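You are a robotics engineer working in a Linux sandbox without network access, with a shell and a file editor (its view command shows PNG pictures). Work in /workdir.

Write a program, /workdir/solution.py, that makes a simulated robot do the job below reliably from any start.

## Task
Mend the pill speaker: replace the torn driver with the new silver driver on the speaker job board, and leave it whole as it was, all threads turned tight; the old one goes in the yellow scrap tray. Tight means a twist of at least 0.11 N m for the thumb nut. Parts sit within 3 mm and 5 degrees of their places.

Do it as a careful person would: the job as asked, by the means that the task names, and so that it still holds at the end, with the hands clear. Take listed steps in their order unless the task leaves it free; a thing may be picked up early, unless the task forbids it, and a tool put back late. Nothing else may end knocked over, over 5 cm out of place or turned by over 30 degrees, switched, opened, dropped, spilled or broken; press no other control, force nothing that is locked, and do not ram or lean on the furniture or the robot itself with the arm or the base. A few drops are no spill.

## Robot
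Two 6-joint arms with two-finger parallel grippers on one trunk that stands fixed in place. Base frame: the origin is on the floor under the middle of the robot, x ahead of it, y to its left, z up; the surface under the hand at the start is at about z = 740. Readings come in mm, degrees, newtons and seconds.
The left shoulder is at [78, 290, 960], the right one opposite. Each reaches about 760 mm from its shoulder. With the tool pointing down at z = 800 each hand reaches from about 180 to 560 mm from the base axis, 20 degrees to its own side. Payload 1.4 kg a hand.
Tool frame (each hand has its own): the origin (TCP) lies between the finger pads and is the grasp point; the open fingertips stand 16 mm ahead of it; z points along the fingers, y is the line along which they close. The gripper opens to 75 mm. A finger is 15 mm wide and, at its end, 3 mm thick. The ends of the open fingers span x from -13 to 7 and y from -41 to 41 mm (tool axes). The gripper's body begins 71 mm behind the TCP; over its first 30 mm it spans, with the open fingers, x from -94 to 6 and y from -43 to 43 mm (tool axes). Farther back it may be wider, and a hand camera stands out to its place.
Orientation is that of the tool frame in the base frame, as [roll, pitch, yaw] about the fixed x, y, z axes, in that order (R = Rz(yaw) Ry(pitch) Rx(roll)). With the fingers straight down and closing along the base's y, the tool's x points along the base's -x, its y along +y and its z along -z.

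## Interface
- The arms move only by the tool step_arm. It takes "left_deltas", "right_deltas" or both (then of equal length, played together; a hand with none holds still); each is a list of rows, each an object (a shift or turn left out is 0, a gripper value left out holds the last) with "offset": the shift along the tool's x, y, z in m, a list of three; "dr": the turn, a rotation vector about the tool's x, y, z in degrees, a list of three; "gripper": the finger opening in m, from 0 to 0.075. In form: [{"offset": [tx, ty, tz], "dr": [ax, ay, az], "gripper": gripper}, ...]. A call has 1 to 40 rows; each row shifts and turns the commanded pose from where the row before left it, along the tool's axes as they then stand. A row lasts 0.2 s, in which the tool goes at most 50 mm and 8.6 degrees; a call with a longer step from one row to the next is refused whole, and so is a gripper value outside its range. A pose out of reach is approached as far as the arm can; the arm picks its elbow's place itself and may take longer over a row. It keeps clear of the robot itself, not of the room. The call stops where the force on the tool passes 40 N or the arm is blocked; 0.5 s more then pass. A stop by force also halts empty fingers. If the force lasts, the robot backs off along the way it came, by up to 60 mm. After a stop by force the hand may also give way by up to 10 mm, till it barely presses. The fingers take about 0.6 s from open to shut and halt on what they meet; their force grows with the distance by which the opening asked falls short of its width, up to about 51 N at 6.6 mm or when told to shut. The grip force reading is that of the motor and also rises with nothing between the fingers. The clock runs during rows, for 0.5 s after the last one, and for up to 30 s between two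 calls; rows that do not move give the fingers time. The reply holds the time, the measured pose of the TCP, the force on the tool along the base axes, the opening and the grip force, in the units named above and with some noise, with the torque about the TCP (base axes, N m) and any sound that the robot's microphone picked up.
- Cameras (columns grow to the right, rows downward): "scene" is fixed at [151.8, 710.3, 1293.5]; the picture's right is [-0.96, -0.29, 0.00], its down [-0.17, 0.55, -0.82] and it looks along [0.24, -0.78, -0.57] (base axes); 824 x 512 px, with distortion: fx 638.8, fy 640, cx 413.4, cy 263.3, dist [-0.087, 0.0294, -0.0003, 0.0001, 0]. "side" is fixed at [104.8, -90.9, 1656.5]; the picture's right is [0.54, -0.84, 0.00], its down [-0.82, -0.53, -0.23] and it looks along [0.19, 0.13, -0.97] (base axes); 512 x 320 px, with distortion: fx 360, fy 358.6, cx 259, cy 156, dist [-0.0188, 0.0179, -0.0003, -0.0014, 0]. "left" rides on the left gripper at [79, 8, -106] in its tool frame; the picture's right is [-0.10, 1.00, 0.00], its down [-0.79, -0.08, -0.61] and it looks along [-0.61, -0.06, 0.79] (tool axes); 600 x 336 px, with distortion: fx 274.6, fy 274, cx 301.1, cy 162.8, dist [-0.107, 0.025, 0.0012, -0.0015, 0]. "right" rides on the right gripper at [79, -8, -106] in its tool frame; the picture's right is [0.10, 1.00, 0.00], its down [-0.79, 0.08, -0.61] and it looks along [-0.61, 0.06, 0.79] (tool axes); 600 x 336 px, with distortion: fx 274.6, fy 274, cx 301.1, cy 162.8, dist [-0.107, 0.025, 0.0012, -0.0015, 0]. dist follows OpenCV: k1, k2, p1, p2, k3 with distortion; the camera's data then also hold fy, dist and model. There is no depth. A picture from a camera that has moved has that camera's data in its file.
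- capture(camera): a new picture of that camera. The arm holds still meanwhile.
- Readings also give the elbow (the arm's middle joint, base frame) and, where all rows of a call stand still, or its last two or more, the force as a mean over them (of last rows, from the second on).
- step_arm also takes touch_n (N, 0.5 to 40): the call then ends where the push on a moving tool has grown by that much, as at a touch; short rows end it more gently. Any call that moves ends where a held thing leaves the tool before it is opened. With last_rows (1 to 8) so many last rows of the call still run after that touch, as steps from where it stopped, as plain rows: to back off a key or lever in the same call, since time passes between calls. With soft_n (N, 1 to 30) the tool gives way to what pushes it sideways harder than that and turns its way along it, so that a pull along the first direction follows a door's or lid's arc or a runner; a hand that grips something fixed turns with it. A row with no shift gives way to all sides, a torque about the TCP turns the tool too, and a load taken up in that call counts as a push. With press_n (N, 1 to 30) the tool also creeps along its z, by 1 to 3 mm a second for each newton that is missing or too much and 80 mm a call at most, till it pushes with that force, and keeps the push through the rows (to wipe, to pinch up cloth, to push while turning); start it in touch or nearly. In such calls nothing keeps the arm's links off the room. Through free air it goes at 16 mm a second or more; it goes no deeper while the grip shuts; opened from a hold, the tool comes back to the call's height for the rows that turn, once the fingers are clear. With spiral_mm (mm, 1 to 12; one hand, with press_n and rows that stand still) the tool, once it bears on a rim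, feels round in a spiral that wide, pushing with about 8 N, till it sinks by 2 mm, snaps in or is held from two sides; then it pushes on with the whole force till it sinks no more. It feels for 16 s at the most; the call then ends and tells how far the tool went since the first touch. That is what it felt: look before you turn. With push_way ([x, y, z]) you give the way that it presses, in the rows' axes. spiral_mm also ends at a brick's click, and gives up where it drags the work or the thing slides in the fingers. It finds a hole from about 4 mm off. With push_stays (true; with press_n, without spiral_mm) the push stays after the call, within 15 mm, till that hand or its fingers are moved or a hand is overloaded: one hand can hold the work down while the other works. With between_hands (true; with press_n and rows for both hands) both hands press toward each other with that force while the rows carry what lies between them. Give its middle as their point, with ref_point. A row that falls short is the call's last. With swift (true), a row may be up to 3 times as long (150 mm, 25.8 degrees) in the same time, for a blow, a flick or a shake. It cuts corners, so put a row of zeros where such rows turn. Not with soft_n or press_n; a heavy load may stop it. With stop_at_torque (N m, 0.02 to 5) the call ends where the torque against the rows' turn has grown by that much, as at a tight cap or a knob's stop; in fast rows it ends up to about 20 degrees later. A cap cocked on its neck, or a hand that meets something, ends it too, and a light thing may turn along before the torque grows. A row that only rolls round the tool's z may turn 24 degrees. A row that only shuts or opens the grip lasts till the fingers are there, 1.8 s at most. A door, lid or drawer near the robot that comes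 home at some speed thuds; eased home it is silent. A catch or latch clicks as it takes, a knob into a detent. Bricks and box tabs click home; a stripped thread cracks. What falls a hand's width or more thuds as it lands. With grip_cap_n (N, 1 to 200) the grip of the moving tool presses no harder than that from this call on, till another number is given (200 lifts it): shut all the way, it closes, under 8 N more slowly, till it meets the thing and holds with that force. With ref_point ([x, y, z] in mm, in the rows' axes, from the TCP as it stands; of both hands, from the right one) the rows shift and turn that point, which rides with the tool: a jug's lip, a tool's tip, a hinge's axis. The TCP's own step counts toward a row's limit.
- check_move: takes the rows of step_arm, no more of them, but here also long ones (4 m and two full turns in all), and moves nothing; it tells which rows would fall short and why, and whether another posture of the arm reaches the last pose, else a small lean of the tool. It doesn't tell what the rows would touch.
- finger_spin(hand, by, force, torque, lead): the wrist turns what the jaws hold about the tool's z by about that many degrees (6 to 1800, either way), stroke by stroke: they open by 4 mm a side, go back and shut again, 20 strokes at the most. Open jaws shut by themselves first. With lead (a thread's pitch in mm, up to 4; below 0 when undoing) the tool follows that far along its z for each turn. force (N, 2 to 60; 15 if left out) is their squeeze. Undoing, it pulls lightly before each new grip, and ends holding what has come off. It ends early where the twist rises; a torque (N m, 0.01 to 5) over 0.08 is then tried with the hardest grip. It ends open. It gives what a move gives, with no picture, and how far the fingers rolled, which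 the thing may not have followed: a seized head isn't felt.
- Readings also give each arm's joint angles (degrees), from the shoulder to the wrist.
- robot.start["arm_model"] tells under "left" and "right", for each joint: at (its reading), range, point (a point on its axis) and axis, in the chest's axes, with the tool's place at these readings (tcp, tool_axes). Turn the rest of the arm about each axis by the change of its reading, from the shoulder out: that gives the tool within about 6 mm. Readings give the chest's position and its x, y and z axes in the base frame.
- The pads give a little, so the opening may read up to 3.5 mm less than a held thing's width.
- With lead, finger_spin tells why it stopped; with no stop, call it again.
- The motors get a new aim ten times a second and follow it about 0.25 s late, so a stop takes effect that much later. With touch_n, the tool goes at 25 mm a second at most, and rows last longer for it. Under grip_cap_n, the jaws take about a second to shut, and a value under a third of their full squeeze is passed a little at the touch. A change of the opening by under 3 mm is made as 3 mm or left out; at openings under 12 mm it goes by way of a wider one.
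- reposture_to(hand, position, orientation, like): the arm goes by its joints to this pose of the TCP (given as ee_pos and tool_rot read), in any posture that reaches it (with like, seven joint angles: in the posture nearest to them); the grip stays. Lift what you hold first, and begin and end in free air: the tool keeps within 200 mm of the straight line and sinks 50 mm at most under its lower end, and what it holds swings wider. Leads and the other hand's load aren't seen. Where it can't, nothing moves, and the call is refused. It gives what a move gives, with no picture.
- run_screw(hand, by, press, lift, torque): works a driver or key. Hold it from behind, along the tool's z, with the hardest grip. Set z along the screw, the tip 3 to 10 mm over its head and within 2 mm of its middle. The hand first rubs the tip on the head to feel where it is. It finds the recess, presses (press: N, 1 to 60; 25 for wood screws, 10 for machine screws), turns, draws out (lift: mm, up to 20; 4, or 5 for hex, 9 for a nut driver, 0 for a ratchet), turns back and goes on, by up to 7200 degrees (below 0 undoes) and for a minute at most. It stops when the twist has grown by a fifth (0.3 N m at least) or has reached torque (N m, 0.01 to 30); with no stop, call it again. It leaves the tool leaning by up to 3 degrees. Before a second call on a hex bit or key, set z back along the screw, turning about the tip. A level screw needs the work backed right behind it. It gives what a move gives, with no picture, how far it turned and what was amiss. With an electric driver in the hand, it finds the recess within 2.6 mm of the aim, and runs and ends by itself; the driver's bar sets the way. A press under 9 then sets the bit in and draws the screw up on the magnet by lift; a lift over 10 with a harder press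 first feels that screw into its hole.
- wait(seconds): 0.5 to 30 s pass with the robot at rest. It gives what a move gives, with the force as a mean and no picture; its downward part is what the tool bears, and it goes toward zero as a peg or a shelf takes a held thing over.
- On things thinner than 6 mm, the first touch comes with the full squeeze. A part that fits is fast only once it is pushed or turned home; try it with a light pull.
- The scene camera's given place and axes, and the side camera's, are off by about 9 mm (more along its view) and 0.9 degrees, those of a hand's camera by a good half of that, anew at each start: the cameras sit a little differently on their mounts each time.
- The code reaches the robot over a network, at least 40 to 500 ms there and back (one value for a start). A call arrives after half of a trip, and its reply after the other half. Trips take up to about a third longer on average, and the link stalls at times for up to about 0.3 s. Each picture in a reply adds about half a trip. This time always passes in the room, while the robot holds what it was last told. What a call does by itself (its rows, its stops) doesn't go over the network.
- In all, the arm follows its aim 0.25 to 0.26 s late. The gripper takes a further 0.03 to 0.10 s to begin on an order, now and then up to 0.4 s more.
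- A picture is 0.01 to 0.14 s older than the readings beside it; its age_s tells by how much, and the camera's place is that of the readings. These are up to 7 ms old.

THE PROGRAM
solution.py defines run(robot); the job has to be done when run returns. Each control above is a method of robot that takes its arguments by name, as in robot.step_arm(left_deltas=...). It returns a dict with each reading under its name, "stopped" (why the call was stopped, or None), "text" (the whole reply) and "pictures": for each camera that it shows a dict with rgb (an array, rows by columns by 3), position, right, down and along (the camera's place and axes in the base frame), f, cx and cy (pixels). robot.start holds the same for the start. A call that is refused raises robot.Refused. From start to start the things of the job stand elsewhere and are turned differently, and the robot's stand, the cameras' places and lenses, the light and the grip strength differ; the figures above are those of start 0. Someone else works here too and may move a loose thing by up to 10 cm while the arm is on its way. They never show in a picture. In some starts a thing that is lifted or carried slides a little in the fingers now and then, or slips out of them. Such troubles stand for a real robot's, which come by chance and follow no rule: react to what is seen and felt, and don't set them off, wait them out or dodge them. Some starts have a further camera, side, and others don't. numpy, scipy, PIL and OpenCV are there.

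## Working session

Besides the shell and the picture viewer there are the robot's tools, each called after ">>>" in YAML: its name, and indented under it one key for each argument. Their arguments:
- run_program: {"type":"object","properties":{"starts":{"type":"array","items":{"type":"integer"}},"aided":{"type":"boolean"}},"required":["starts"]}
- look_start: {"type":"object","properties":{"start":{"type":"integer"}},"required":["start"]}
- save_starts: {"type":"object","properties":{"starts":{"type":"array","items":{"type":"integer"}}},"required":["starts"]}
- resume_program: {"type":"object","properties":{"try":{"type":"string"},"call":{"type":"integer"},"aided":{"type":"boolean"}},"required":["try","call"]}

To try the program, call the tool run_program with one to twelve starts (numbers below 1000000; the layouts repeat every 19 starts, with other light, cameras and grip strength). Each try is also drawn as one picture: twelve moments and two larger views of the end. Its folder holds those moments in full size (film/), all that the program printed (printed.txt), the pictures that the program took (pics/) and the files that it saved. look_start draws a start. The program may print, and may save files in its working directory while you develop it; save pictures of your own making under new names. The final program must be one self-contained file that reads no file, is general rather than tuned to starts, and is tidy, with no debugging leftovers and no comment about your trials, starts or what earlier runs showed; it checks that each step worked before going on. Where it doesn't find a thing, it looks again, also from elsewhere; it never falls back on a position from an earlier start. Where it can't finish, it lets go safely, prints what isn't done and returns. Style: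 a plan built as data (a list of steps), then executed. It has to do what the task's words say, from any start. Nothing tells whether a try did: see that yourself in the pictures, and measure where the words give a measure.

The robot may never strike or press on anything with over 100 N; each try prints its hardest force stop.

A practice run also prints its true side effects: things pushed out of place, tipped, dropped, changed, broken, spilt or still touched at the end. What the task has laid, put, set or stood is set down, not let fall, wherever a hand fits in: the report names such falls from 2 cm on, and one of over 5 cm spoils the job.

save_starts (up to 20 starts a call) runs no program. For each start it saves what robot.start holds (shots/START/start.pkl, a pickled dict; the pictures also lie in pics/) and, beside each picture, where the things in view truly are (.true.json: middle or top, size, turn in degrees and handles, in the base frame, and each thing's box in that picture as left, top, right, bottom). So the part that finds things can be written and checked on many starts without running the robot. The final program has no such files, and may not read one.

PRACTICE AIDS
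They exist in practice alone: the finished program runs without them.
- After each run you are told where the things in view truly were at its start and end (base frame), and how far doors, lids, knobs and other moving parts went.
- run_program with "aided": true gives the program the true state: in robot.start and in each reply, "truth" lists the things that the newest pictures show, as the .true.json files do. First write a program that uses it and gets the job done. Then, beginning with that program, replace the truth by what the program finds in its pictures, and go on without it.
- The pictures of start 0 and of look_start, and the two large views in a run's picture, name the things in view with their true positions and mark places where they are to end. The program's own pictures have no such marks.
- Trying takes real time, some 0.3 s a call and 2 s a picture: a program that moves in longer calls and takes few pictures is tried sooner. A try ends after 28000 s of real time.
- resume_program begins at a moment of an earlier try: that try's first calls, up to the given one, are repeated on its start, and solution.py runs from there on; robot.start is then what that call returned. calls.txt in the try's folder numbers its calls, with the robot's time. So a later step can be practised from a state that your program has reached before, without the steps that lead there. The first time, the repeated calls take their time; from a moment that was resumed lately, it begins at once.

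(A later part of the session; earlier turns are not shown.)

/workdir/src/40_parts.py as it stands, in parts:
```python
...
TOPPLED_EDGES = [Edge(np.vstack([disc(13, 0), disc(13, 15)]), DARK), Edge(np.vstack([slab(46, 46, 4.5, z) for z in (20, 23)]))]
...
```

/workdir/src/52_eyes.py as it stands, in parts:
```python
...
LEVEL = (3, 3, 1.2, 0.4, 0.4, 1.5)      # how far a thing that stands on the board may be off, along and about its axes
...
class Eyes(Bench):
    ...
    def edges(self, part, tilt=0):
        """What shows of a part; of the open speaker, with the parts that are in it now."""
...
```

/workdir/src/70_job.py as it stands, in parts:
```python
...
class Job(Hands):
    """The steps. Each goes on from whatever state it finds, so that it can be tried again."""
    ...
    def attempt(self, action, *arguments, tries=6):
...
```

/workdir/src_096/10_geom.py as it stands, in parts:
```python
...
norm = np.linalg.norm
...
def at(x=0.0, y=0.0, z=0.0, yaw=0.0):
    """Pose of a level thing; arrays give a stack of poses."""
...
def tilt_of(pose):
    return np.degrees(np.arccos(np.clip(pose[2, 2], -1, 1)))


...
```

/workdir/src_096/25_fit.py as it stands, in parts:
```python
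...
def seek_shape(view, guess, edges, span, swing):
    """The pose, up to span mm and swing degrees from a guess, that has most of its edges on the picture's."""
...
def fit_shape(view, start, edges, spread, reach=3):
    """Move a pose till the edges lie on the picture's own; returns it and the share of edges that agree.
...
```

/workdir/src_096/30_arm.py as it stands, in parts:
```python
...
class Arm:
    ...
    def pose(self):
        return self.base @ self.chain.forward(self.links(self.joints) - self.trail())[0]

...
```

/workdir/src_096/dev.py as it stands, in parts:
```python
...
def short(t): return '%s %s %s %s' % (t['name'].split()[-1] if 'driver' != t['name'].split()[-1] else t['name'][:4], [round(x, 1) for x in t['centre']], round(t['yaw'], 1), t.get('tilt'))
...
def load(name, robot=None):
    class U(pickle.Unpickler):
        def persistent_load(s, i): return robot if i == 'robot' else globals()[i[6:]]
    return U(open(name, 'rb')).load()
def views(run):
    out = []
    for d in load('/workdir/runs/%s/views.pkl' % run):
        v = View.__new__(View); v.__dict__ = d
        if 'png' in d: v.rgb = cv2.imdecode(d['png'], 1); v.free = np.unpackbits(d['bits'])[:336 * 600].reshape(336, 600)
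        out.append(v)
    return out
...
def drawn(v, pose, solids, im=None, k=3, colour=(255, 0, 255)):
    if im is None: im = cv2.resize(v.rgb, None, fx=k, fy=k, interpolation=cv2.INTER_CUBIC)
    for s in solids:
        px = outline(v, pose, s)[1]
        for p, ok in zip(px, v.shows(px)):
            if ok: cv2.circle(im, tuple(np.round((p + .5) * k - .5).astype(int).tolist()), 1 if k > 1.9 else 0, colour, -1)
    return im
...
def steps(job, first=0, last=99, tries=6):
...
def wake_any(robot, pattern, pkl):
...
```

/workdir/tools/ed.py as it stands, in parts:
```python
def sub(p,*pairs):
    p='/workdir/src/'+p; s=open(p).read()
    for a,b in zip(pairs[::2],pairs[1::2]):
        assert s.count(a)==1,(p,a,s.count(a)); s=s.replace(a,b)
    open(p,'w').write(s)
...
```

```bash
cd /workdir; head -70 runs/097_start97/log.txt | cut -c1-220; cat src/52_eyes.py
```

```text
  regroup c640 t1294
      c640 reset left lag [ 0.4  0.8 -0.4  0.4  0.4  0.2]
      c641 reset right lag [ 0.1 -0.8  0.5 -0.3 -0.7 -0.3]
  search c643 t1296 new driver
    -> True cpu 3.6 [318.3 220.  761.4] 45
  search c650 t1312 torn driver
    -> True cpu 1.3 [ 460.5 -119.4  749.5] 46
  search c653 t1320 gasket
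    -> True cpu 4.0 [329.8 -81.6 748.7] -152
  search c655 t1324 plate
    -> True cpu 4.7 [475.9  96.  748.7] 88
  search c658 t1334 second nut
    -> True cpu 0.3 [305.  -26.1 749. ] -32
  search c661 t1344 first nut
    -> True cpu 0.3 [267.9 -47.5 749. ] 178
  search c663 t1346 grille
      c666 l grille  [384.5 324.6 749.5] 179.2 d [ 0.3 -2.7  0.5  0.3  0.1 -0.4] ag 0.00
    -> True cpu 0.2 [384.5 324.6 749.5] 179
  search c666 t1352 speaker
    -> True cpu 0.5 [402.3 120.7 747.5] 88
  survey c668 t1355
==== s11 call 689 t 1385 cpu 16
# put the new driver in
  choose_place c689 t1385
    -> [402.3 120.7] 88 worker left holder None cpu 6.4
  reallot c689 t1385
    -> 1.0 cpu 2.0
  fit c689 t1385 new driver
  pick c689 t1385 new driver left ease 16
      c692 l new driver NONE [317.7 230.1 762. ] 48.9 d [-0.6 10.   0.6  0.2 -0.   3.7] ag 0.22
   TROUBLE the new driver isn't where it was  @ put_in:2135/fit:1830/fetch:1744/take_up:1728/pick:1640/see:1287
  regroup c692 t1401
      c692 reset left lag [ 0.4  1.1  0.7 -0.7 -0.5 -0.6]
      c694 reset right lag [-0.2  0.6 -1.2  0.9  0.2 -0.6]
  search c696 t1405 new driver
    -> True cpu 3.8 [319.  220.4 761. ] 45
  search c702 t1418 torn driver
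    -> True cpu 1.2 [ 460.5 -120.1  749.6] 46
  search c705 t1426 gasket
    -> True cpu 3.1 [331.3 -82.5 748.7] -152
  search c707 t1429 plate
    -> True cpu 4.7 [475.7  95.  748.2] 88
  search c710 t1438 second nut
    -> True cpu 0.3 [304.4 -24.9 749. ] -32
  search c713 t1449 first nut
    -> True cpu 0.3 [267.9 -47.8 749. ] 178
  search c715 t1452 grille
      c718 l grille  [384.5 325.5 749.6] 179.3 d [ 0.   0.9  0.6  0.3 -0.   0.1] ag 0.00
    -> True cpu 0.2 [384.5 325.5 749.6] 179
  search c718 t1457 speaker
    -> True cpu 0.5 [402.  119.3 747.7] 88
  survey c720 t1460
  reallot c741 t1490
    -> 1.0 cpu 2.1
  fit c741 t1490 new driver
  pick c741 t1490 new driver left ease 16
      c744 l new driver NONE [317.9 230.3 761.5] 50.2 d [-1.1  9.9  0.5  0.   0.   5. ] ag 0.22
   TROUBLE the new driver isn't where it was  @ put_in:2135/fit:1830/fetch:1744/take_up:1728/pick:1640/see:1287
  regroup c744 t1500
      c744 reset left lag [ 0.8  1.1  0.8 -1.  -0.5 -0.1]
      c746 reset right lag [-0.6  0.8 -0.9  0.7  0.4 -0.8]
  search c748 t1504 new driver
    -> True cpu 1.3 [318.9 220.2 760.5] 46
  search c750 t1506 torn driver
    -> True cpu 1.3 [ 460.8 -119.9  749.6] 46
  search c753 t1513 gasket
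    -> True cpu 3.3 [330.7 -82.7 748.7] -152
  search c755 t1516 plate
    -> True cpu 4.8 [476.2  95.9 748.3] 88
  search c758 t1526 second nut


# ---------------------------------------------------------------- looking

OVERVIEWS = ((265, 300, 0, -5), (370, 300, 0, 0), (360, 130, 0, 5), (265, 110, 0, -5), (290, 30, -50, 15))
LEVEL = (3, 3, 1.2, 0.4, 0.4, 1.5)      # how far a thing that stands on the board may be off, along and about its axes
# swing off the arm's bearing, lean, distance, and the place along the grille
VIEWPOINTS = ((0, 10, 190, 0), (-50, 0, 170, 25), (-80, 15, 190, -25), (-30, 26, 170, 0), (25, -5, 170, -25),
              (80, 0, 175, 20), (55, 22, 200, 0), (-100, -5, 180, 0), (100, -5, 180, 0))


def viewpoint(target, heading, lean, distance):
    """The tool pose whose camera sees the target above the fingers, from that distance."""
    pose, angle = hand_at(heading=heading, lean=lean), np.radians(np.clip(46 - lean, 13, 22))
    sight = [79, 0, -106] + distance * np.array([-np.sin(angle), 0, np.cos(angle)])
    return at(*(np.asarray(target) - pose[:3, :3] @ sight)) @ pose


def leanings(view, part, pose):
    """A part's pose, tipped every way about its top, as far as the camera would still see that."""
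    height, tilts = (5, (22, 45, 68, 90)) if part.round else (part.size[2] - 2, (18, 36, 54))
    top = pose @ at(z=height)
    sight = view.pose[:3, 3] - top[:3, 3]
    tops = [nudged(top, tilt * np.array([0, 0, 0, np.cos(way), np.sin(way), 0]) / (2.7 if part.long else 1))
            for tilt in tilts for way in np.linspace(0, 2 * np.pi, 4 + tilt // 4, endpoint=False)]
    return [top @ at(z=-height) for top in tops if part.round or top[:3, 2] @ sight > 0.55 * norm(sight)]


def perches(seat):
    """The poses of a flat part that lies on top of one stud or of both, instead of in its seat."""
    height = STUD_TOP - seat[2, 3]
    slant = np.degrees(height / (2 * STUD_X))
    return np.array([nudged(seat, np.array([0, 0, rise, 0, pitch, 0]))
                     for rise, pitch in ((height / 2, slant), (height / 2, -slant), (height, 0))])


def best_of(finds, count):
    return sorted(finds, key=lambda find: -find[1])[:count]


def dark_patches(colours):
    grey = np.nan_to_num(colours[..., 0], nan=-1)
    return (ndi.grey_closing(grey, 45) - grey > 0.3) & (abs(colours[..., 1]) < 0.2) & (abs(colours[..., 2]) < 0.06)


class Eyes(Bench):
    """Calibration, and finding things in the pictures of the hands' cameras."""

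    def learn_camera(self, arm):
        """Find where the camera sits on its hand, from the fingers' outlines against the room."""
        for attempt in range(3):
            shots = []
            for width in (35, 75):
                views = []
                for k in (0, 1) if width == 35 else (1, 0):
                    arm.move(hand_at(360, arm.sign * (220 + 40 * k), 1080 + 20 * k,
                                     arm.sign * (5 + 10 * k - 20 * attempt), 62 + 6 * k + 8 * attempt),
                             speed=45, grip=width, rest=3)
                    views.append(arm.look())
                views[0].log = np.maximum(views[0].log, views[1].log)
                shots.append((views[0], arm.width))
            mount, agree = fit_mount(shots, arm.mount)
            if agree > 0.75:
                arm.mount = mount
                return
        raise Trouble(f"the {arm.side} camera doesn't show its fingers clearly")

    def calibrate(self):
        """Fit the joints' errors and the speaker's places to all sightings of the grille; returns the worst miss."""
        groups = [(arm, [np.array(column) for column in zip(*[s[1:] for s in self.sightings if s[0] == arm.side])])
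                  for arm in self.arms]
        groups = [(arm, columns, arm.leverage(columns[0])) for arm, columns in groups if columns]
        count = 18 * len(groups)

        def misses(values):
            x, y, yaw = values[count:].reshape(-1, 3).T
            result, priors, tops = [], [values[:count]], at(x, y, GRILLE_TOP, yaw)
            for (arm, columns, leverage), errors in zip(groups, values[:count].reshape(-1, 3, 6)):
                joints, trail, stand, seen, weight = columns
                arm.set_errors(errors)
                tools = arm.base @ arm.chain.forward(arm.links(joints, leverage) - trail)[0]
                result.append((weight @ gap(seen, inv(tools @ arm.mount) @ tops[stand])[..., None]).ravel())
                usual = arm.chain.forward(np.array([POSTURE, arm.links(POSTURE)]))[0][:, :, 3]
                priors.append((arm.base @ usual[1] - usual[0])[:3] / 2.5)
            return np.concatenate(result + priors)

        start = np.concatenate([arm.errors.ravel() for arm, _, _ in groups] + self.stands)
        values = least_squares(misses, start, loss="soft_l1", f_scale=3, x_scale="jac", max_nfev=20).x
        self.stands = list(values[count:].reshape(-1, 3))
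        x, y, yaw = self.stands[-1]
        self.speaker.pose = at(x, y, BOARD, yaw)
        return abs(misses(values)[:6 * len(self.sightings)]).max()

    def sight(self, arm, stand):
        """Look at the grille, and take what is seen into the calibration; stand numbers the speaker's place."""
        view = arm.look()
        found = sight_grille(view, levelled(self.speaker.pose, GRILLE_TOP))
        if found is None:
            return False
        top, weight = found
        if stand == len(self.stands):
            self.stands.append(np.r_[top[:2, 3], yaw_of(top)])
        self.sightings.append((arm.side, view.joints, view.trail, stand, inv(view.pose) @ top, weight))
        if self.calibrate() > 15:
            raise Trouble("the speaker has been moved")
        return True

    def vantage(self, arm, target, heading, lean=0, distance=190):
        """Go where the camera sees a point, leaning more and turning less if need be; returns whether the arm could."""
        swing = wrapped(heading - arm.bearing(target))
        poses = np.array([viewpoint(target, heading - less * swing, more, distance)
                          for less in (0, 0.4, 0.7) for more in range(lean, 43, 8)])
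        poses = raised(poses, (GRILLE_TOP + 45 - poses[:, 2, 3]).clip(0))
        good = self.reach(arm, poses, self.blocks()) > 6
        if good.any():
            self.travel(arm, poses[good.argmax()], grip=75)
        return good.any()

    def learn_arms(self, *rounds):
        """Look at the grille from several sides while it stands still; each round is an arm and its viewpoints."""
        kept, errors, stand = list(self.sightings), [arm.errors for arm in self.arms], len(self.stands)
        try:
            for arm, viewpoints in rounds:
                seen = 0
                for swing, lean, distance, along in viewpoints:
                    top = self.speaker.pose @ at(z=GRILLE_TOP - BOARD)
                    target = placed(top, [along, 0, 0])
                    heading = arm.bearing(target) + arm.sign * swing
                    if abs(wrapped(heading - yaw_of(top), 180)) < 45:
                        target = placed(at(*top[:3, 3], heading), [-35, 0, 0])
                    seen += self.vantage(arm, target, heading, lean, distance) and self.sight(arm, stand)
                if seen < (1 if arm.learned else 2):
                    raise Trouble(f"the {arm.side} camera doesn't find the grille")
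        except Trouble:
            self.sightings, self.stands = kept, self.stands[:stand]
            for arm, old in zip(self.arms, errors):
                arm.set_errors(old)
            raise
        for arm, _ in rounds:
            arm.learned = True

    def overview(self, arm, hidden=()):
        """Pictures of the arm's side of the bench, with some parts masked out."""
        views = []
        for x, y, heading, lean in OVERVIEWS:
            self.travel(arm, hand_at(x, arm.sign * y, 955, arm.sign * heading, lean), grip=75)
            views.append(arm.look())
            for part in hidden:
                views[-1].hide(placed(part.pose, part.hull()), 3)
        return views

    def nearest(self, pose, arms):
        return sorted(arms, key=lambda arm: norm(pose[:2, 3] - arm.chain.points[0, :2]))

    def find_speaker(self):
        """Find the long dark thing with the grille's holes, and calibrate the arm that is nearer to it."""
        for scout in self.arms:
            for pose, length, _ in blobs(dark_patches(fused(self.overview(scout), 35)), 8000, 9)[:2]:
                arm, self.speaker.pose = self.nearest(pose, self.arms)[0], pose
                for swing in (0, 40, -40) if length > 150 else ():
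                    if self.vantage(arm, raised(pose, 60)[:3, 3], arm.bearing(pose[:3, 3]) + swing, 10, 220):
                        found = self.match(arm.look(), self.speaker, pose)
                        if found is not None:
                            self.speaker.pose = found
                            return self.learn_arms((arm, VIEWPOINTS))
        raise Trouble("the speaker isn't to be found")

    def find_board(self, grey):
        """The board is the large grey patch, which what stands on it may cut into pieces."""
        known = self.board is not None and self.inside(map_points()) > 15
        pieces = patches(grey | known, 25000, 5)
        for group in [*combinations(pieces, 1), *combinations(pieces, 2)]:
            pose, length, width = rectangle(np.vstack(group))
            if 620 < length < 700 and 230 < width < 360:
                break
        else:
            if self.board is None:
                raise Trouble("the job board isn't to be found")
            return
        self.board = pose @ at(yaw=-90), np.array([width, length]) / 2
        self.surroundings = [(self.board[0] @ at(x, y), half, BOARD + 35) for x, y, half in (
            (width / 2 + 118, 0, (100, 600)), (0, length / 2 + 118, (400, 100)), (0, -length / 2 - 118, (400, 100)))]

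    def survey(self):
        """Find the board, the tray, the new driver and whatever else stands on the board."""
        known, new = [part for part in self.loose() if part.seen], self.parts["new driver"]
        views = [view for arm in self.arms if arm.learned for view in self.overview(arm, known)]
        bright, warm, green = np.moveaxis(fused(views), -1, 0)
        self.find_board((abs(warm) < 0.2) & (abs(green) < 0.06) & (bright < 0.6))
        inner = self.inside(map_points()) > 9
        yellow = (warm > 0.85) | ndi.binary_closing((warm > 0.85) & inner, iterations=12)
        coloured = ((abs(warm) > 0.25) | (abs(green) > 0.08)) & ~ndi.binary_dilation(yellow, iterations=3)
        self.clutter = [(pose, (length / 2, width / 2), BOARD + 18) for pose, length, width in blobs(coloured & inner, 1500, 5)]
        if not self.locate(views, self.tray, blobs(yellow & inner, 3000)) and self.tray.pose is None:
            raise Trouble("the tray isn't to be found")
        if not (new.seen or self.locate(views, new, self.cones(views))):
            views += [view for arm in self.arms if not arm.learned for view in self.overview(arm, known)]
            if not self.locate(views, new, self.cones(views)):
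                raise Trouble("the new driver isn't to be found")

    def cones(self, views):
        """The small dark blobs on the board, in either arm's map."""
        inner = self.inside(map_points()) > 9
        maps = [fused([view for view in views if view.arm == side], 22) for side in sorted({view.arm for view in views})]
        return [blob for colours in maps for blob in blobs(dark_patches(colours) & inner, 350)[:6] if blob[1] < 80]

    def inside(self, points):
        """How far points are inside the board's rim."""
        pose, half = self.board
        return (half - abs((points[..., :2] - pose[:2, 3]) @ pose[:2, :2])).min(-1)

    @staticmethod
    def locate(views, part, guesses):
        """Find a part's shape at one of some blobs of the map, in the pictures that show most of it; returns whether it did."""
        best = 0.12, None
        for guess, _, _ in guesses:
            guess = levelled(guess, BOARD)
            corners = placed(guess, part.hull())
            for view in sorted(views, key=lambda view: norm(view.pose[:3, 3] - guess[:3, 3])
                               / (view.shows(view.pixels(corners)).mean() + 0.01) ** 3)[:2]:
                pose, score = seek_shape(view, guess, part.edges, 25, part.swing)
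                pose, agree = fit_shape(view, pose, part.edges, (3, 3, 1.5, 0.4, 0.4, 3), 5)
                best = max(best, (score * agree, pose), key=lambda found: found[0])
        if best[1] is not None:
            part.pose = levelled(best[1], BOARD)
        return best[1] is not None

    def edges(self, part, tilt=0):
        """What shows of a part; of the open speaker, with the parts that are in it now."""
        if part is not self.speaker:
            return TOPPLED_EDGES if "driver" in part.name and tilt > 56 else part.edges
        inside = {name: shifted(part.edges, part.seat) for name, part in self.parts.items() if part.seated and part.edges}
        if "plate" in inside:
            return inside["plate"] + UNDER_PLATE_EDGES + ([] if len(inside) > 4 else stud_edges(45, None))
        if "gasket" in inside:
            return inside["gasket"] + stud_edges(41, PALE)
        drivers = inside.values() if self.parts["gasket"].held is None else []      # their play is too much for the gasket
        return sum(drivers, HOUSING_EDGES + stud_edges(37, PALE))

    def shows_holes(self, part):
        return part is self.grille or part is self.speaker and self.grille.seated

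    def match(self, view, part, guess, spread=LEVEL, span=12, others=(), reach=3):
        """The part's pose in a picture, close to a guess or to one of some other poses, or None."""
        if self.shows_holes(part):
            top = at(z=part.size[2])
            found = sight_grille(view, guess @ top)
            return None if found is None else found[0] @ inv(top)
        edges = self.edges(part, tilt_of(guess))
        rough = best_of([seek_shape(view, pose, edges, span, min(5, part.swing)) for pose in (guess, *others)], 2)
        pose, agree, _ = max(((*fit_shape(view, pose, edges, spread, reach), score) for pose, score in rough),
                             key=lambda find: find[1] * find[2])
        return pose if agree > 0.4 else None

    def sees(self, view, part):
        """Take a part's place from a picture, if that shows it about where it was."""
        pose = self.match(view, part, levelled(part.pose, BOARD) if part in (self.speaker, self.tray) else part.pose)
        if pose is None or norm(gap(part.pose, pose)[:2]) > 20:
            return False
        part.pose, part.seen = pose, part is not self.tray
        return True

    def see(self, view, part):
        if not self.sees(view, part):
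            raise Trouble(f"the {part.name} isn't where it was")

    def visit(self, arm, part):
        """Go and see a part from above, if need be from several sides and with the other arm."""
        top = placed(part.pose, [0, 0, part.size[2]])
        if not any(self.vantage(scout, top, scout.bearing(top) + swing, 0, 170) and self.sees(scout.look(), part)
                   for scout in (arm, arm.other) if scout.learned for swing in (0, 40, -40, 80, -80)):
            raise Trouble(f"the {part.name} isn't where it was")

    def spot_in(self, view, part, last):
        """The part's likeliest pose in a picture, anywhere round a place and also on other things, and its score."""
        for other in self.parts.values():
            alike = np.allclose(other.size[:2], part.size[:2]) or part.round and other is self.tray
            if alike and other is not part and not (other.seated and other.long):
                view.hide(placed(self.where(other), other.hull()), 5)
        if self.shows_holes(part):
            pose = self.match(view, part, levelled(last, BOARD))
            return pose, float(pose is not None)
        if part.name == "plate":    # the gasket, if it lies bare in the housing, has the same outline
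            blue = view.log @ BLUE < np.median(view.log @ BLUE) - 0.45
            blue = ndi.binary_propagation(ndi.binary_erosion(blue, iterations=6), mask=blue)
            view.free[ndi.binary_dilation(blue, iterations=4)] = 0
        edges = self.edges(part)
        level = [seek_shape(view, levelled(last, BOARD + height), edges, 130, part.swing)
                 for height in ((0,) if part is self.speaker else (0, 14, 28, 42))]
        tipped = [seek_shape(view, guess, edges, 20, 6 if part.long else part.swing) for pose, _ in best_of(level, 2)
                  for guess in leanings(view, part, pose)] if part.entry else []
        finds = []
        for guesses, spread, reach, odds in ((level[:1], LEVEL, 5, 1), (level[1:], (3, 3, 6, 5, 5, 3), 8, 0.85),
                                             (best_of(tipped, 4), (3, 3, 10, 10, 10, 4), 5, 0.75)):
            for guess, score in guesses:
                pose, agree = fit_shape(view, guess, edges, spread, reach)
                finds.append((pose, odds * score * agree))
        return best_of(finds, 1)[0]

    def spot_toppled(self, view, driver):
        """The likeliest poses of a driver that lies on its side, clear of the other parts, and their scores."""
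        for other in self.loose():
            if other is not driver:
                view.hide(placed(other.pose, other.hull()), 3)
        guesses = at(*driver.pose[:2, 3], BOARD, np.arange(0, 360, 24)) @ TOPPLED
        for guess, _ in best_of([seek_shape(view, guess, TOPPLED_EDGES, 130, 10) for guess in guesses], 2):
            guess, score = seek_shape(view, guess, TOPPLED_EDGES, 15, 15)
            pose, agree = fit_shape(view, guess, TOPPLED_EDGES, (3, 3, 3, 4, 2, 3), 5)
            yield pose, score * agree

    def views_round(self, part):
        """Pictures from several sides of the place where a part was last."""
        for arm in self.nearest(part.pose, [arm for arm in self.arms if arm.learned]):
            for swing, ahead in ((0, 0), (50, -30), (-50, -30), (0, 70), (90, -70), (-90, -70), (0, -70)):
                heading = arm.bearing(part.pose[:3, 3]) + swing
                target = placed(at(*part.pose[:2, 3], BOARD + part.size[2], heading), [ahead - 25, 0, 0])
                if self.vantage(arm, target, heading, 0, 230):
                    yield arm.look()

    def borne_out(self, part, finds, views):
        """Of some faint finds of a tipped part, the one that all the pictures together show best, or None."""
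        results = [(None, 0.36)]
        for pose, _ in best_of([find for find in finds if find[1] > 0.12 and tilt_of(find[0]) > 15], 8):
            edges = self.edges(part, tilt_of(pose))
            for spread in ((3, 3, 3, 8, 8, 3), LEVEL):
                fits = [fit_shape(view, seek_shape(view, pose, edges, 8, 0)[0], edges, spread, 5) for view in views]
                pose = nudged(pose, np.median([gap(pose, found) for found, _ in fits], 0))
            results.append((pose, np.mean([agree for _, agree in fits])))
        return best_of(results, 1)[0][0]

    def search(self, part):
        """Look for a part from several sides till two clear finds agree; the place where it was last counts as one."""
        clear, finds, views = [part.pose], [], []
        for view in self.views_round(part):
            pose, score = self.spot_in(view, part, part.pose)
            if score > (0.45 if part.round else 0.22):
                if any(norm(gap(find, pose)[:3]) < 8 and tilt_of(inv(find) @ pose) < 10 for find in clear):
                    break
                clear.append(pose)
            finds.append((pose, score))
            views.append(view)
        else:
            pose = self.borne_out(part, finds, views)
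            if pose is None and "driver" in part.name:
                pose = self.borne_out(part, [find for view in views for find in self.spot_toppled(view, part)], views)
        if pose is None:
            return False
        height = placed(pose, part.hull())[:, 2].min() - BOARD
        on_board = part.round and height < 6 and self.inside(pose[:3, 3]) > 0
        part.pose, part.seen = raised(pose, -height * on_board), True
        return True

    def see_held(self, arm, fresh=False):
        """Measure how the hand holds its part; returns the picture, with that part masked out, and if it showed."""
        view, part = arm.look(), arm.part
        pose, tilts = view.tool @ part.held, np.where(abs(part.held[1, :2]) > 0.7, 0.6 if fresh else 3, 1)
        if part.round:
            spread, span = ((3, 3, 0.3, 0.3, 0.3, 0), 8) if fresh else ((0.4, 0.4, 3, 0.3, 0.3, 0), 0)
        else:
            spread, span = (3, 3, 2, *tilts, 1.5), 8 if fresh else 3
        slides = {} if fresh else {"others": raised(pose, [3, -3, -6, -9]), "reach": 5}
        found = None if part is self.speaker else self.match(view, part, pose, spread, span, **slides)
        if found is not None:
            part.held = inv(view.tool) @ found
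        view.hide(placed(view.tool @ part.held, part.hull()), 4)
        return view, found is not None

    def sits(self, part):
        """Whether a loose part, as it was last seen, lies in its seat."""
        miss = inv(levelled(self.speaker.pose, BOARD) @ part.seat) @ part.pose
        return (abs(miss[:3, 3]) < [7, 7, 4]).all() and tilt_of(miss) < 5 and abs(wrapped(yaw_of(miss), 2 * part.swing)) < 5

    def tell_drivers_apart(self):
        """The torn driver has a brown flange, the good one a silver one."""
        arm, drivers = self.worker, [self.parts["good driver"], self.parts["torn driver"]]
        flange = np.array([[x * a, y * b, 23] for x, y in ((20, 13), (13, 20)) for a in (1, -1) for b in (1, -1)])
        middle = placed(self.speaker.pose, [0, 0, 35])
        for heading in wrapped(yaw_of(self.speaker.pose) + 90, 180) + np.array([0, 30, -30, 60, -60]):
            if self.vantage(arm, middle, heading, 0, 170):
                view = arm.look()
                self.see(view, self.speaker)
                spots = view.pixels(np.array([placed(self.where(part), flange) for part in drivers]))
                warmth = np.median(view.sample(view.log, spots) @ BLUE, axis=1)
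                if view.shows(spots).all() and abs(warmth[0] - warmth[1]) > 0.1:
                    if warmth[0] > warmth[1]:
                        drivers[0].seat, drivers[1].seat = drivers[1].seat, drivers[0].seat
                    self.parts["new driver"].seat = drivers[1].seat
                    return
        raise Trouble("the torn driver can't be told from the good one")
```

```bash
cd /workdir && cat tools/ld.py && cat > tools/t76.py <<'EOF'
exec(open('/workdir/tools/ld.py').read())
run='097_start97'
V={v.call:v for v in views(run)}
F=load('/workdir/runs/%s/fits.pkl'%run)
ims=[]
for f in F:
    if f['name']=='new driver' and f['call'] in (692,):
        v=V[f['call']]
        print(f['guess'],f['pose'], v.tool, [short(t) for t in v.truth])
        im=drawn(v,f['guess'],f['edges'],k=2,colour=(0,255,0)); im=drawn(v,f['pose'],f['edges'],im,k=2)
        ims.append(im); ims.append(cv2.resize(v.rgb,None,fx=2,fy=2,interpolation=cv2.INTER_CUBIC))
cv2.imwrite('/workdir/tmp/a.png',np.vstack(ims)[...,::-1])
EOF
python tools/t76.py
```

```text
import glob
for f in sorted(glob.glob('/workdir/src/[0-9]*.py'))+['/workdir/src/dev.py']: exec(compile(open(f).read(),f,'exec'))
np.set_printoptions(precision=2)
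def sheet(ims,cols,name='tmp/a.png',scale=1):
    ims=[cv2.resize(np.ascontiguousarray(i),None,fx=scale,fy=scale,interpolation=cv2.INTER_CUBIC if scale>1 else cv2.INTER_AREA) for i in ims]
    while len(ims)%cols: ims.append(ims[0]*0)
    cv2.imwrite(name,np.vstack([np.hstack(ims[i:i+cols]) for i in range(0,len(ims),cols)])[...,::-1])
def lab(v,mask=False):
    im=v.rgb.copy()
    if mask: im[v.free==0]//=2; im[v.free==0,0]+=60
    cv2.putText(im,str(v.call),(3,16),0,.6,(255,255,0),2); return imTraceback (most recent call last):
  File "/workdir/tools/t76.py", line 9, in <module>
    print(f['guess'],f['pose'], v.tool, [short(t) for t in v.truth])
                                         ~~~~~^^^
  File "/workdir/src/dev.py", line 41, in short
    def short(t): return '%s %s %s %s' % (t['name'].split()[-1] if 'driver' != t['name'].split()[-1] else t['name'][:4], [round(x, 1) for x in t['centre']], round(t['yaw'], 1), t.get('tilt'))
                                                                                                                                               ~^^^^^^^^^^
KeyError: 'centre'
```

View /workdir/tmp/a.png

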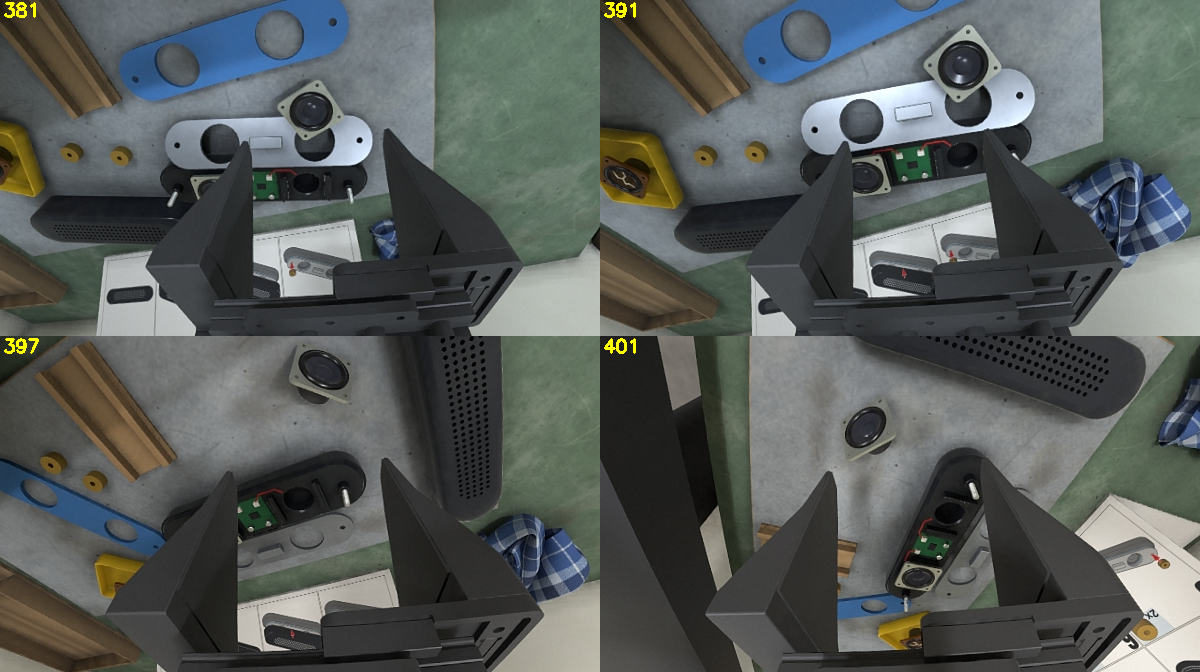

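```bash
cd /workdir && sed -i 's/\[short(t) for t in v.truth\]/[short(t) for t in v.truth if "driver" in t["name"] and "centre" in t]/' tools/t76.py && python tools/t76.py
```

```text
[[  0.7   -0.32  -0.63 318.3 ]
 [  0.71   0.33   0.63 220.03]
 [  0.01  -0.89   0.46 761.42]
 [  0.     0.     0.     1.  ]] [[  0.66  -0.34  -0.67 317.74]
 [  0.75   0.31   0.58 230.06]
 [  0.01  -0.89   0.46 761.97]
 [  0.     0.     0.     1.  ]] [[ -0.71   0.7    0.04 302.96]
 [  0.7    0.71  -0.04 235.18]
 [ -0.05   0.    -1.   824.96]
 [  0.     0.     0.     1.  ]] ['silv [311.0, 227.0, 766.0] -45.0 64', 'silv [400.0, 71.0, 775.0] -92.0 0', 'gasket [329.0, -81.0, 751.0] 28.0 0', 'torn [460.0, -120.0, 766.0] -134.0 0']
```

View /workdir/tmp/a.png

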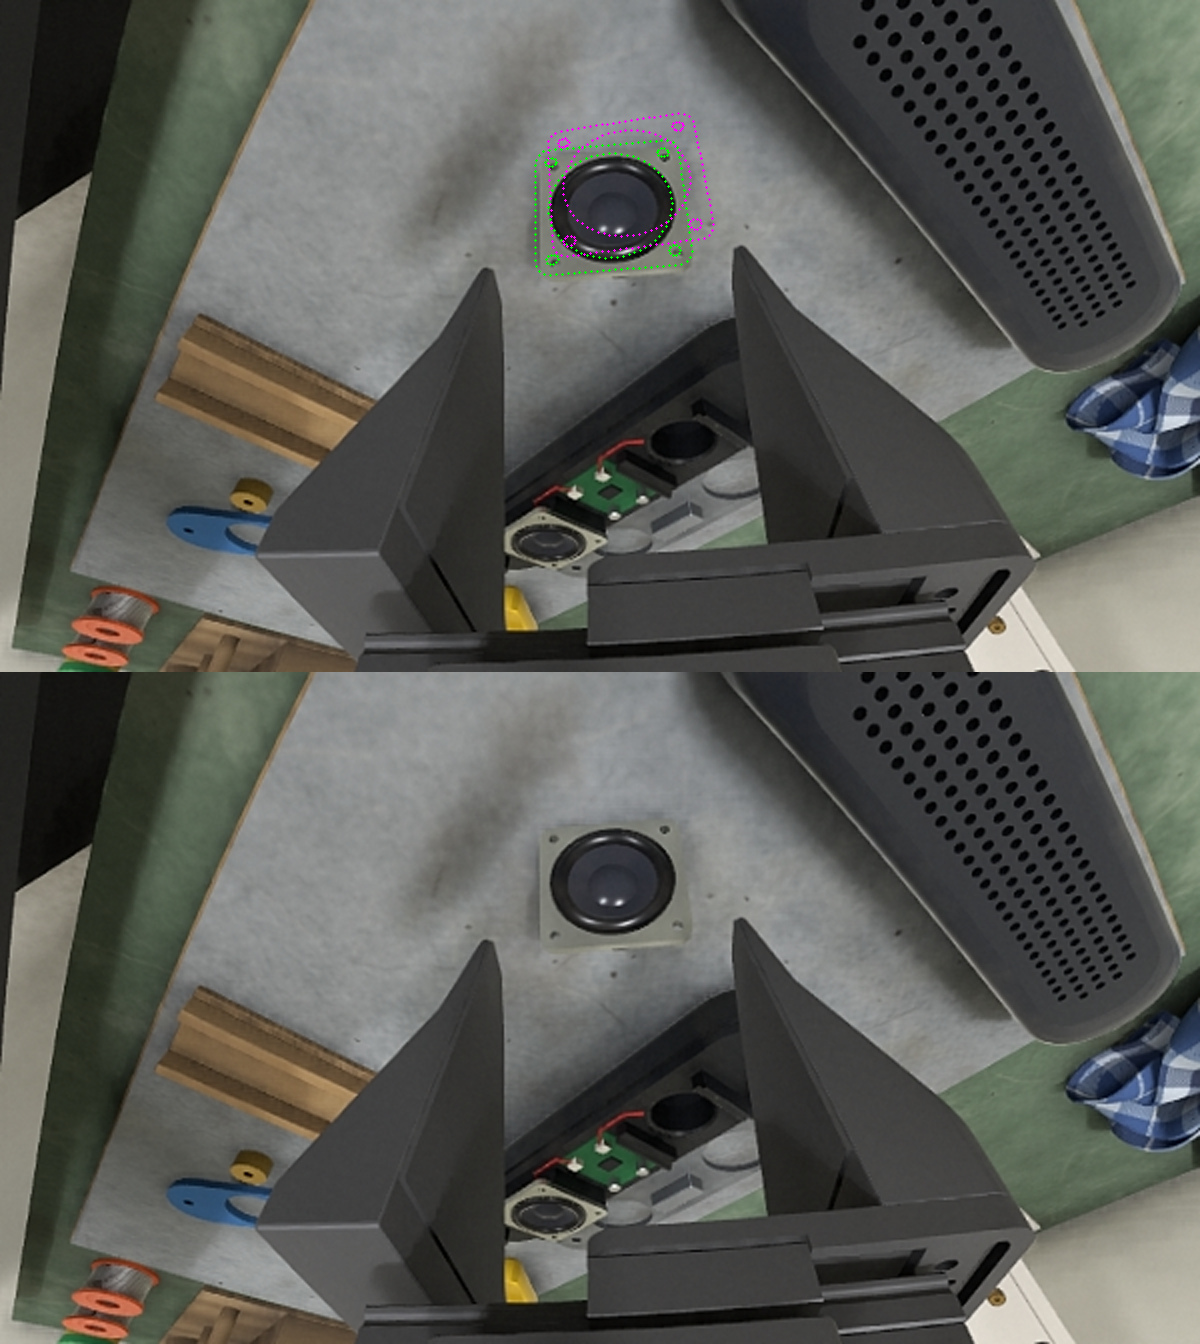

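```bash
cd /workdir && grep -n "def unit\|^def " src/10_geom.py | head -30; python - <<'EOF'
exec(open('/workdir/tools/ed.py').read())
sub('52_eyes.py','''def leanings(view, part, pose):''','''def faces(view, pose):
    """Whether the top of a thing at a pose is turned toward the camera."""
    sight = view.pose[:3, 3] - pose[:3, 3]
    return pose[:3, 2] @ sight > 0.55 * norm(sight)


def leanings(view, part, pose):''',
'''    top = pose @ at(z=height)
    sight = view.pose[:3, 3] - top[:3, 3]
''','''    top = pose @ at(z=height)
''',
'''if part.round or top[:3, 2] @ sight > 0.55 * norm(sight)]''','''if part.round or faces(view, top)]''',
'''    def edges(self, part, tilt=0):
        """What shows of a part; of the open speaker, with the parts that are in it now."""
        if part is not self.speaker:
            return TOPPLED_EDGES if "driver" in part.name and tilt > 56 else part.edges
''','''    def edges(self, part, view=None, pose=at()):
        """What shows of a part; of the open speaker, with the parts that are in it now."""
        if part is not self.speaker:
            return TOPPLED_EDGES if "driver" in part.name and tilt_of(pose) > 56 and not faces(view, pose) else part.edges
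''',
'''self.edges(part, tilt_of(guess))''','''self.edges(part, view, guess)''',
'''            edges = self.edges(part, tilt_of(pose))
            for spread in ((3, 3, 3, 8, 8, 3), LEVEL):
                fits = [fit_shape(view, seek_shape(view, pose, edges, 8, 0)[0], edges, spread, 5) for view in views]
''','''            shapes = [(view, self.edges(part, view, pose)) for view in views]
            for spread in ((3, 3, 3, 8, 8, 3), LEVEL):
                fits = [fit_shape(view, seek_shape(view, pose, edges, 8, 0)[0], edges, spread, 5) for view, edges in shapes]
''')
EOF
cat > exp/e47.py <<'EOF'
def run(robot):
    b = wake_any(robot, '096*', 'end')
    first, last = {333: (6, 8), 612: (11, 14), 640: (11, 12)}[b.robot.calls]
    if first == 6: b.attempt(Job.regroup, tries=2)
    steps(b, first, last, tries=2)
EOF
python tools/build.py exp/e47.py
```

```text
25:def pose_of(position, rotation):
31:def at(x=0.0, y=0.0, z=0.0, yaw=0.0):
42:def hand_at(x=0.0, y=0.0, z=0.0, heading=0.0, lean=0.0):
48:def yaw_of(pose):
52:def heading_of(tool):
56:def tilt_of(pose):
60:def levelled(pose, z):
64:def raised(pose, height):
68:def placed(pose, points):
72:def gap(start, end):
79:def nudged(pose, step):
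85:def wrapped(angle, period=360.0):
```

>>> resume_program:
  try: "096_start97"
  call: 640
  aided: true

```text
start 97: the program ran to its end; ended at 1378 s after 44 calls; force stops 0; side effects: none; picture: runs/098_start97/film.png
truly, at the start (base frame, mm): pill speaker housing middle [447.0, 82.0, 776.0], turned -104.0 degrees; silver driver middle [300.0, 217.0, 762.0], turned -39.0 degrees; pill speaker grille middle [447.0, 82.0, 790.0], turned -104.0 degrees; yellow scrap tray top [454.0, -115.0, 753.0], turned -135.0 degrees; parts rest middle [264.0, 46.0, 756.0], turned -92.0 degrees; speaker job board middle [359.0, 43.0, 744.0], turned -92.0 degrees; scrap tray middle [454.0, -115.0, 759.0], turned 45.0 degrees; solder reel middle [231.0, -340.0, 754.0], turned -85.0 degrees; solder reel middle [231.0, -426.0, 754.0], turned -94.0 degrees; speaker leaflet middle [677.0, 7.0, 873.0], turned -92.0 degrees
truly, at the end (base frame, mm): pill speaker housing middle [401.0, 119.0, 776.0], turned -92.0 degrees; silver driver middle [403.0, 166.0, 775.0], turned 178.0 degrees; silver driver middle [400.0, 71.0, 775.0], turned -92.0 degrees; driver gasket middle [329.0, -81.0, 751.0], turned 28.0 degrees; clamp plate middle [474.0, 96.0, 755.0], turned -92.0 degrees; thumb nut middle [268.0, -48.0, 754.0], turned -140.0 degrees; thumb nut middle [304.0, -25.0, 754.0], turned -31.0 degrees; pill speaker grille middle [383.0, 324.0, 768.0], turned -1.0 degrees; torn driver middle [460.0, -120.0, 766.0], turned -134.0 degrees; yellow scrap tray top [454.0, -115.0, 753.0], turned -135.0 degrees; speaker job board middle [359.0, 43.0, 744.0], turned -92.0 degrees; parts rest middle [264.0, 46.0, 756.0], turned -92.0 degrees; solder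 reel middle [231.0, -340.0, 754.0], turned -85.0 degrees; solder reel middle [231.0, -426.0, 754.0], turned -94.0 degrees; flux tin middle [231.0, -510.0, 755.0], turned -90.0 degrees; scrap tray middle [454.0, -115.0, 759.0], turned 45.0 degrees
woke 096_start97 640 0.8
DONE call 684 t 1378.2
```

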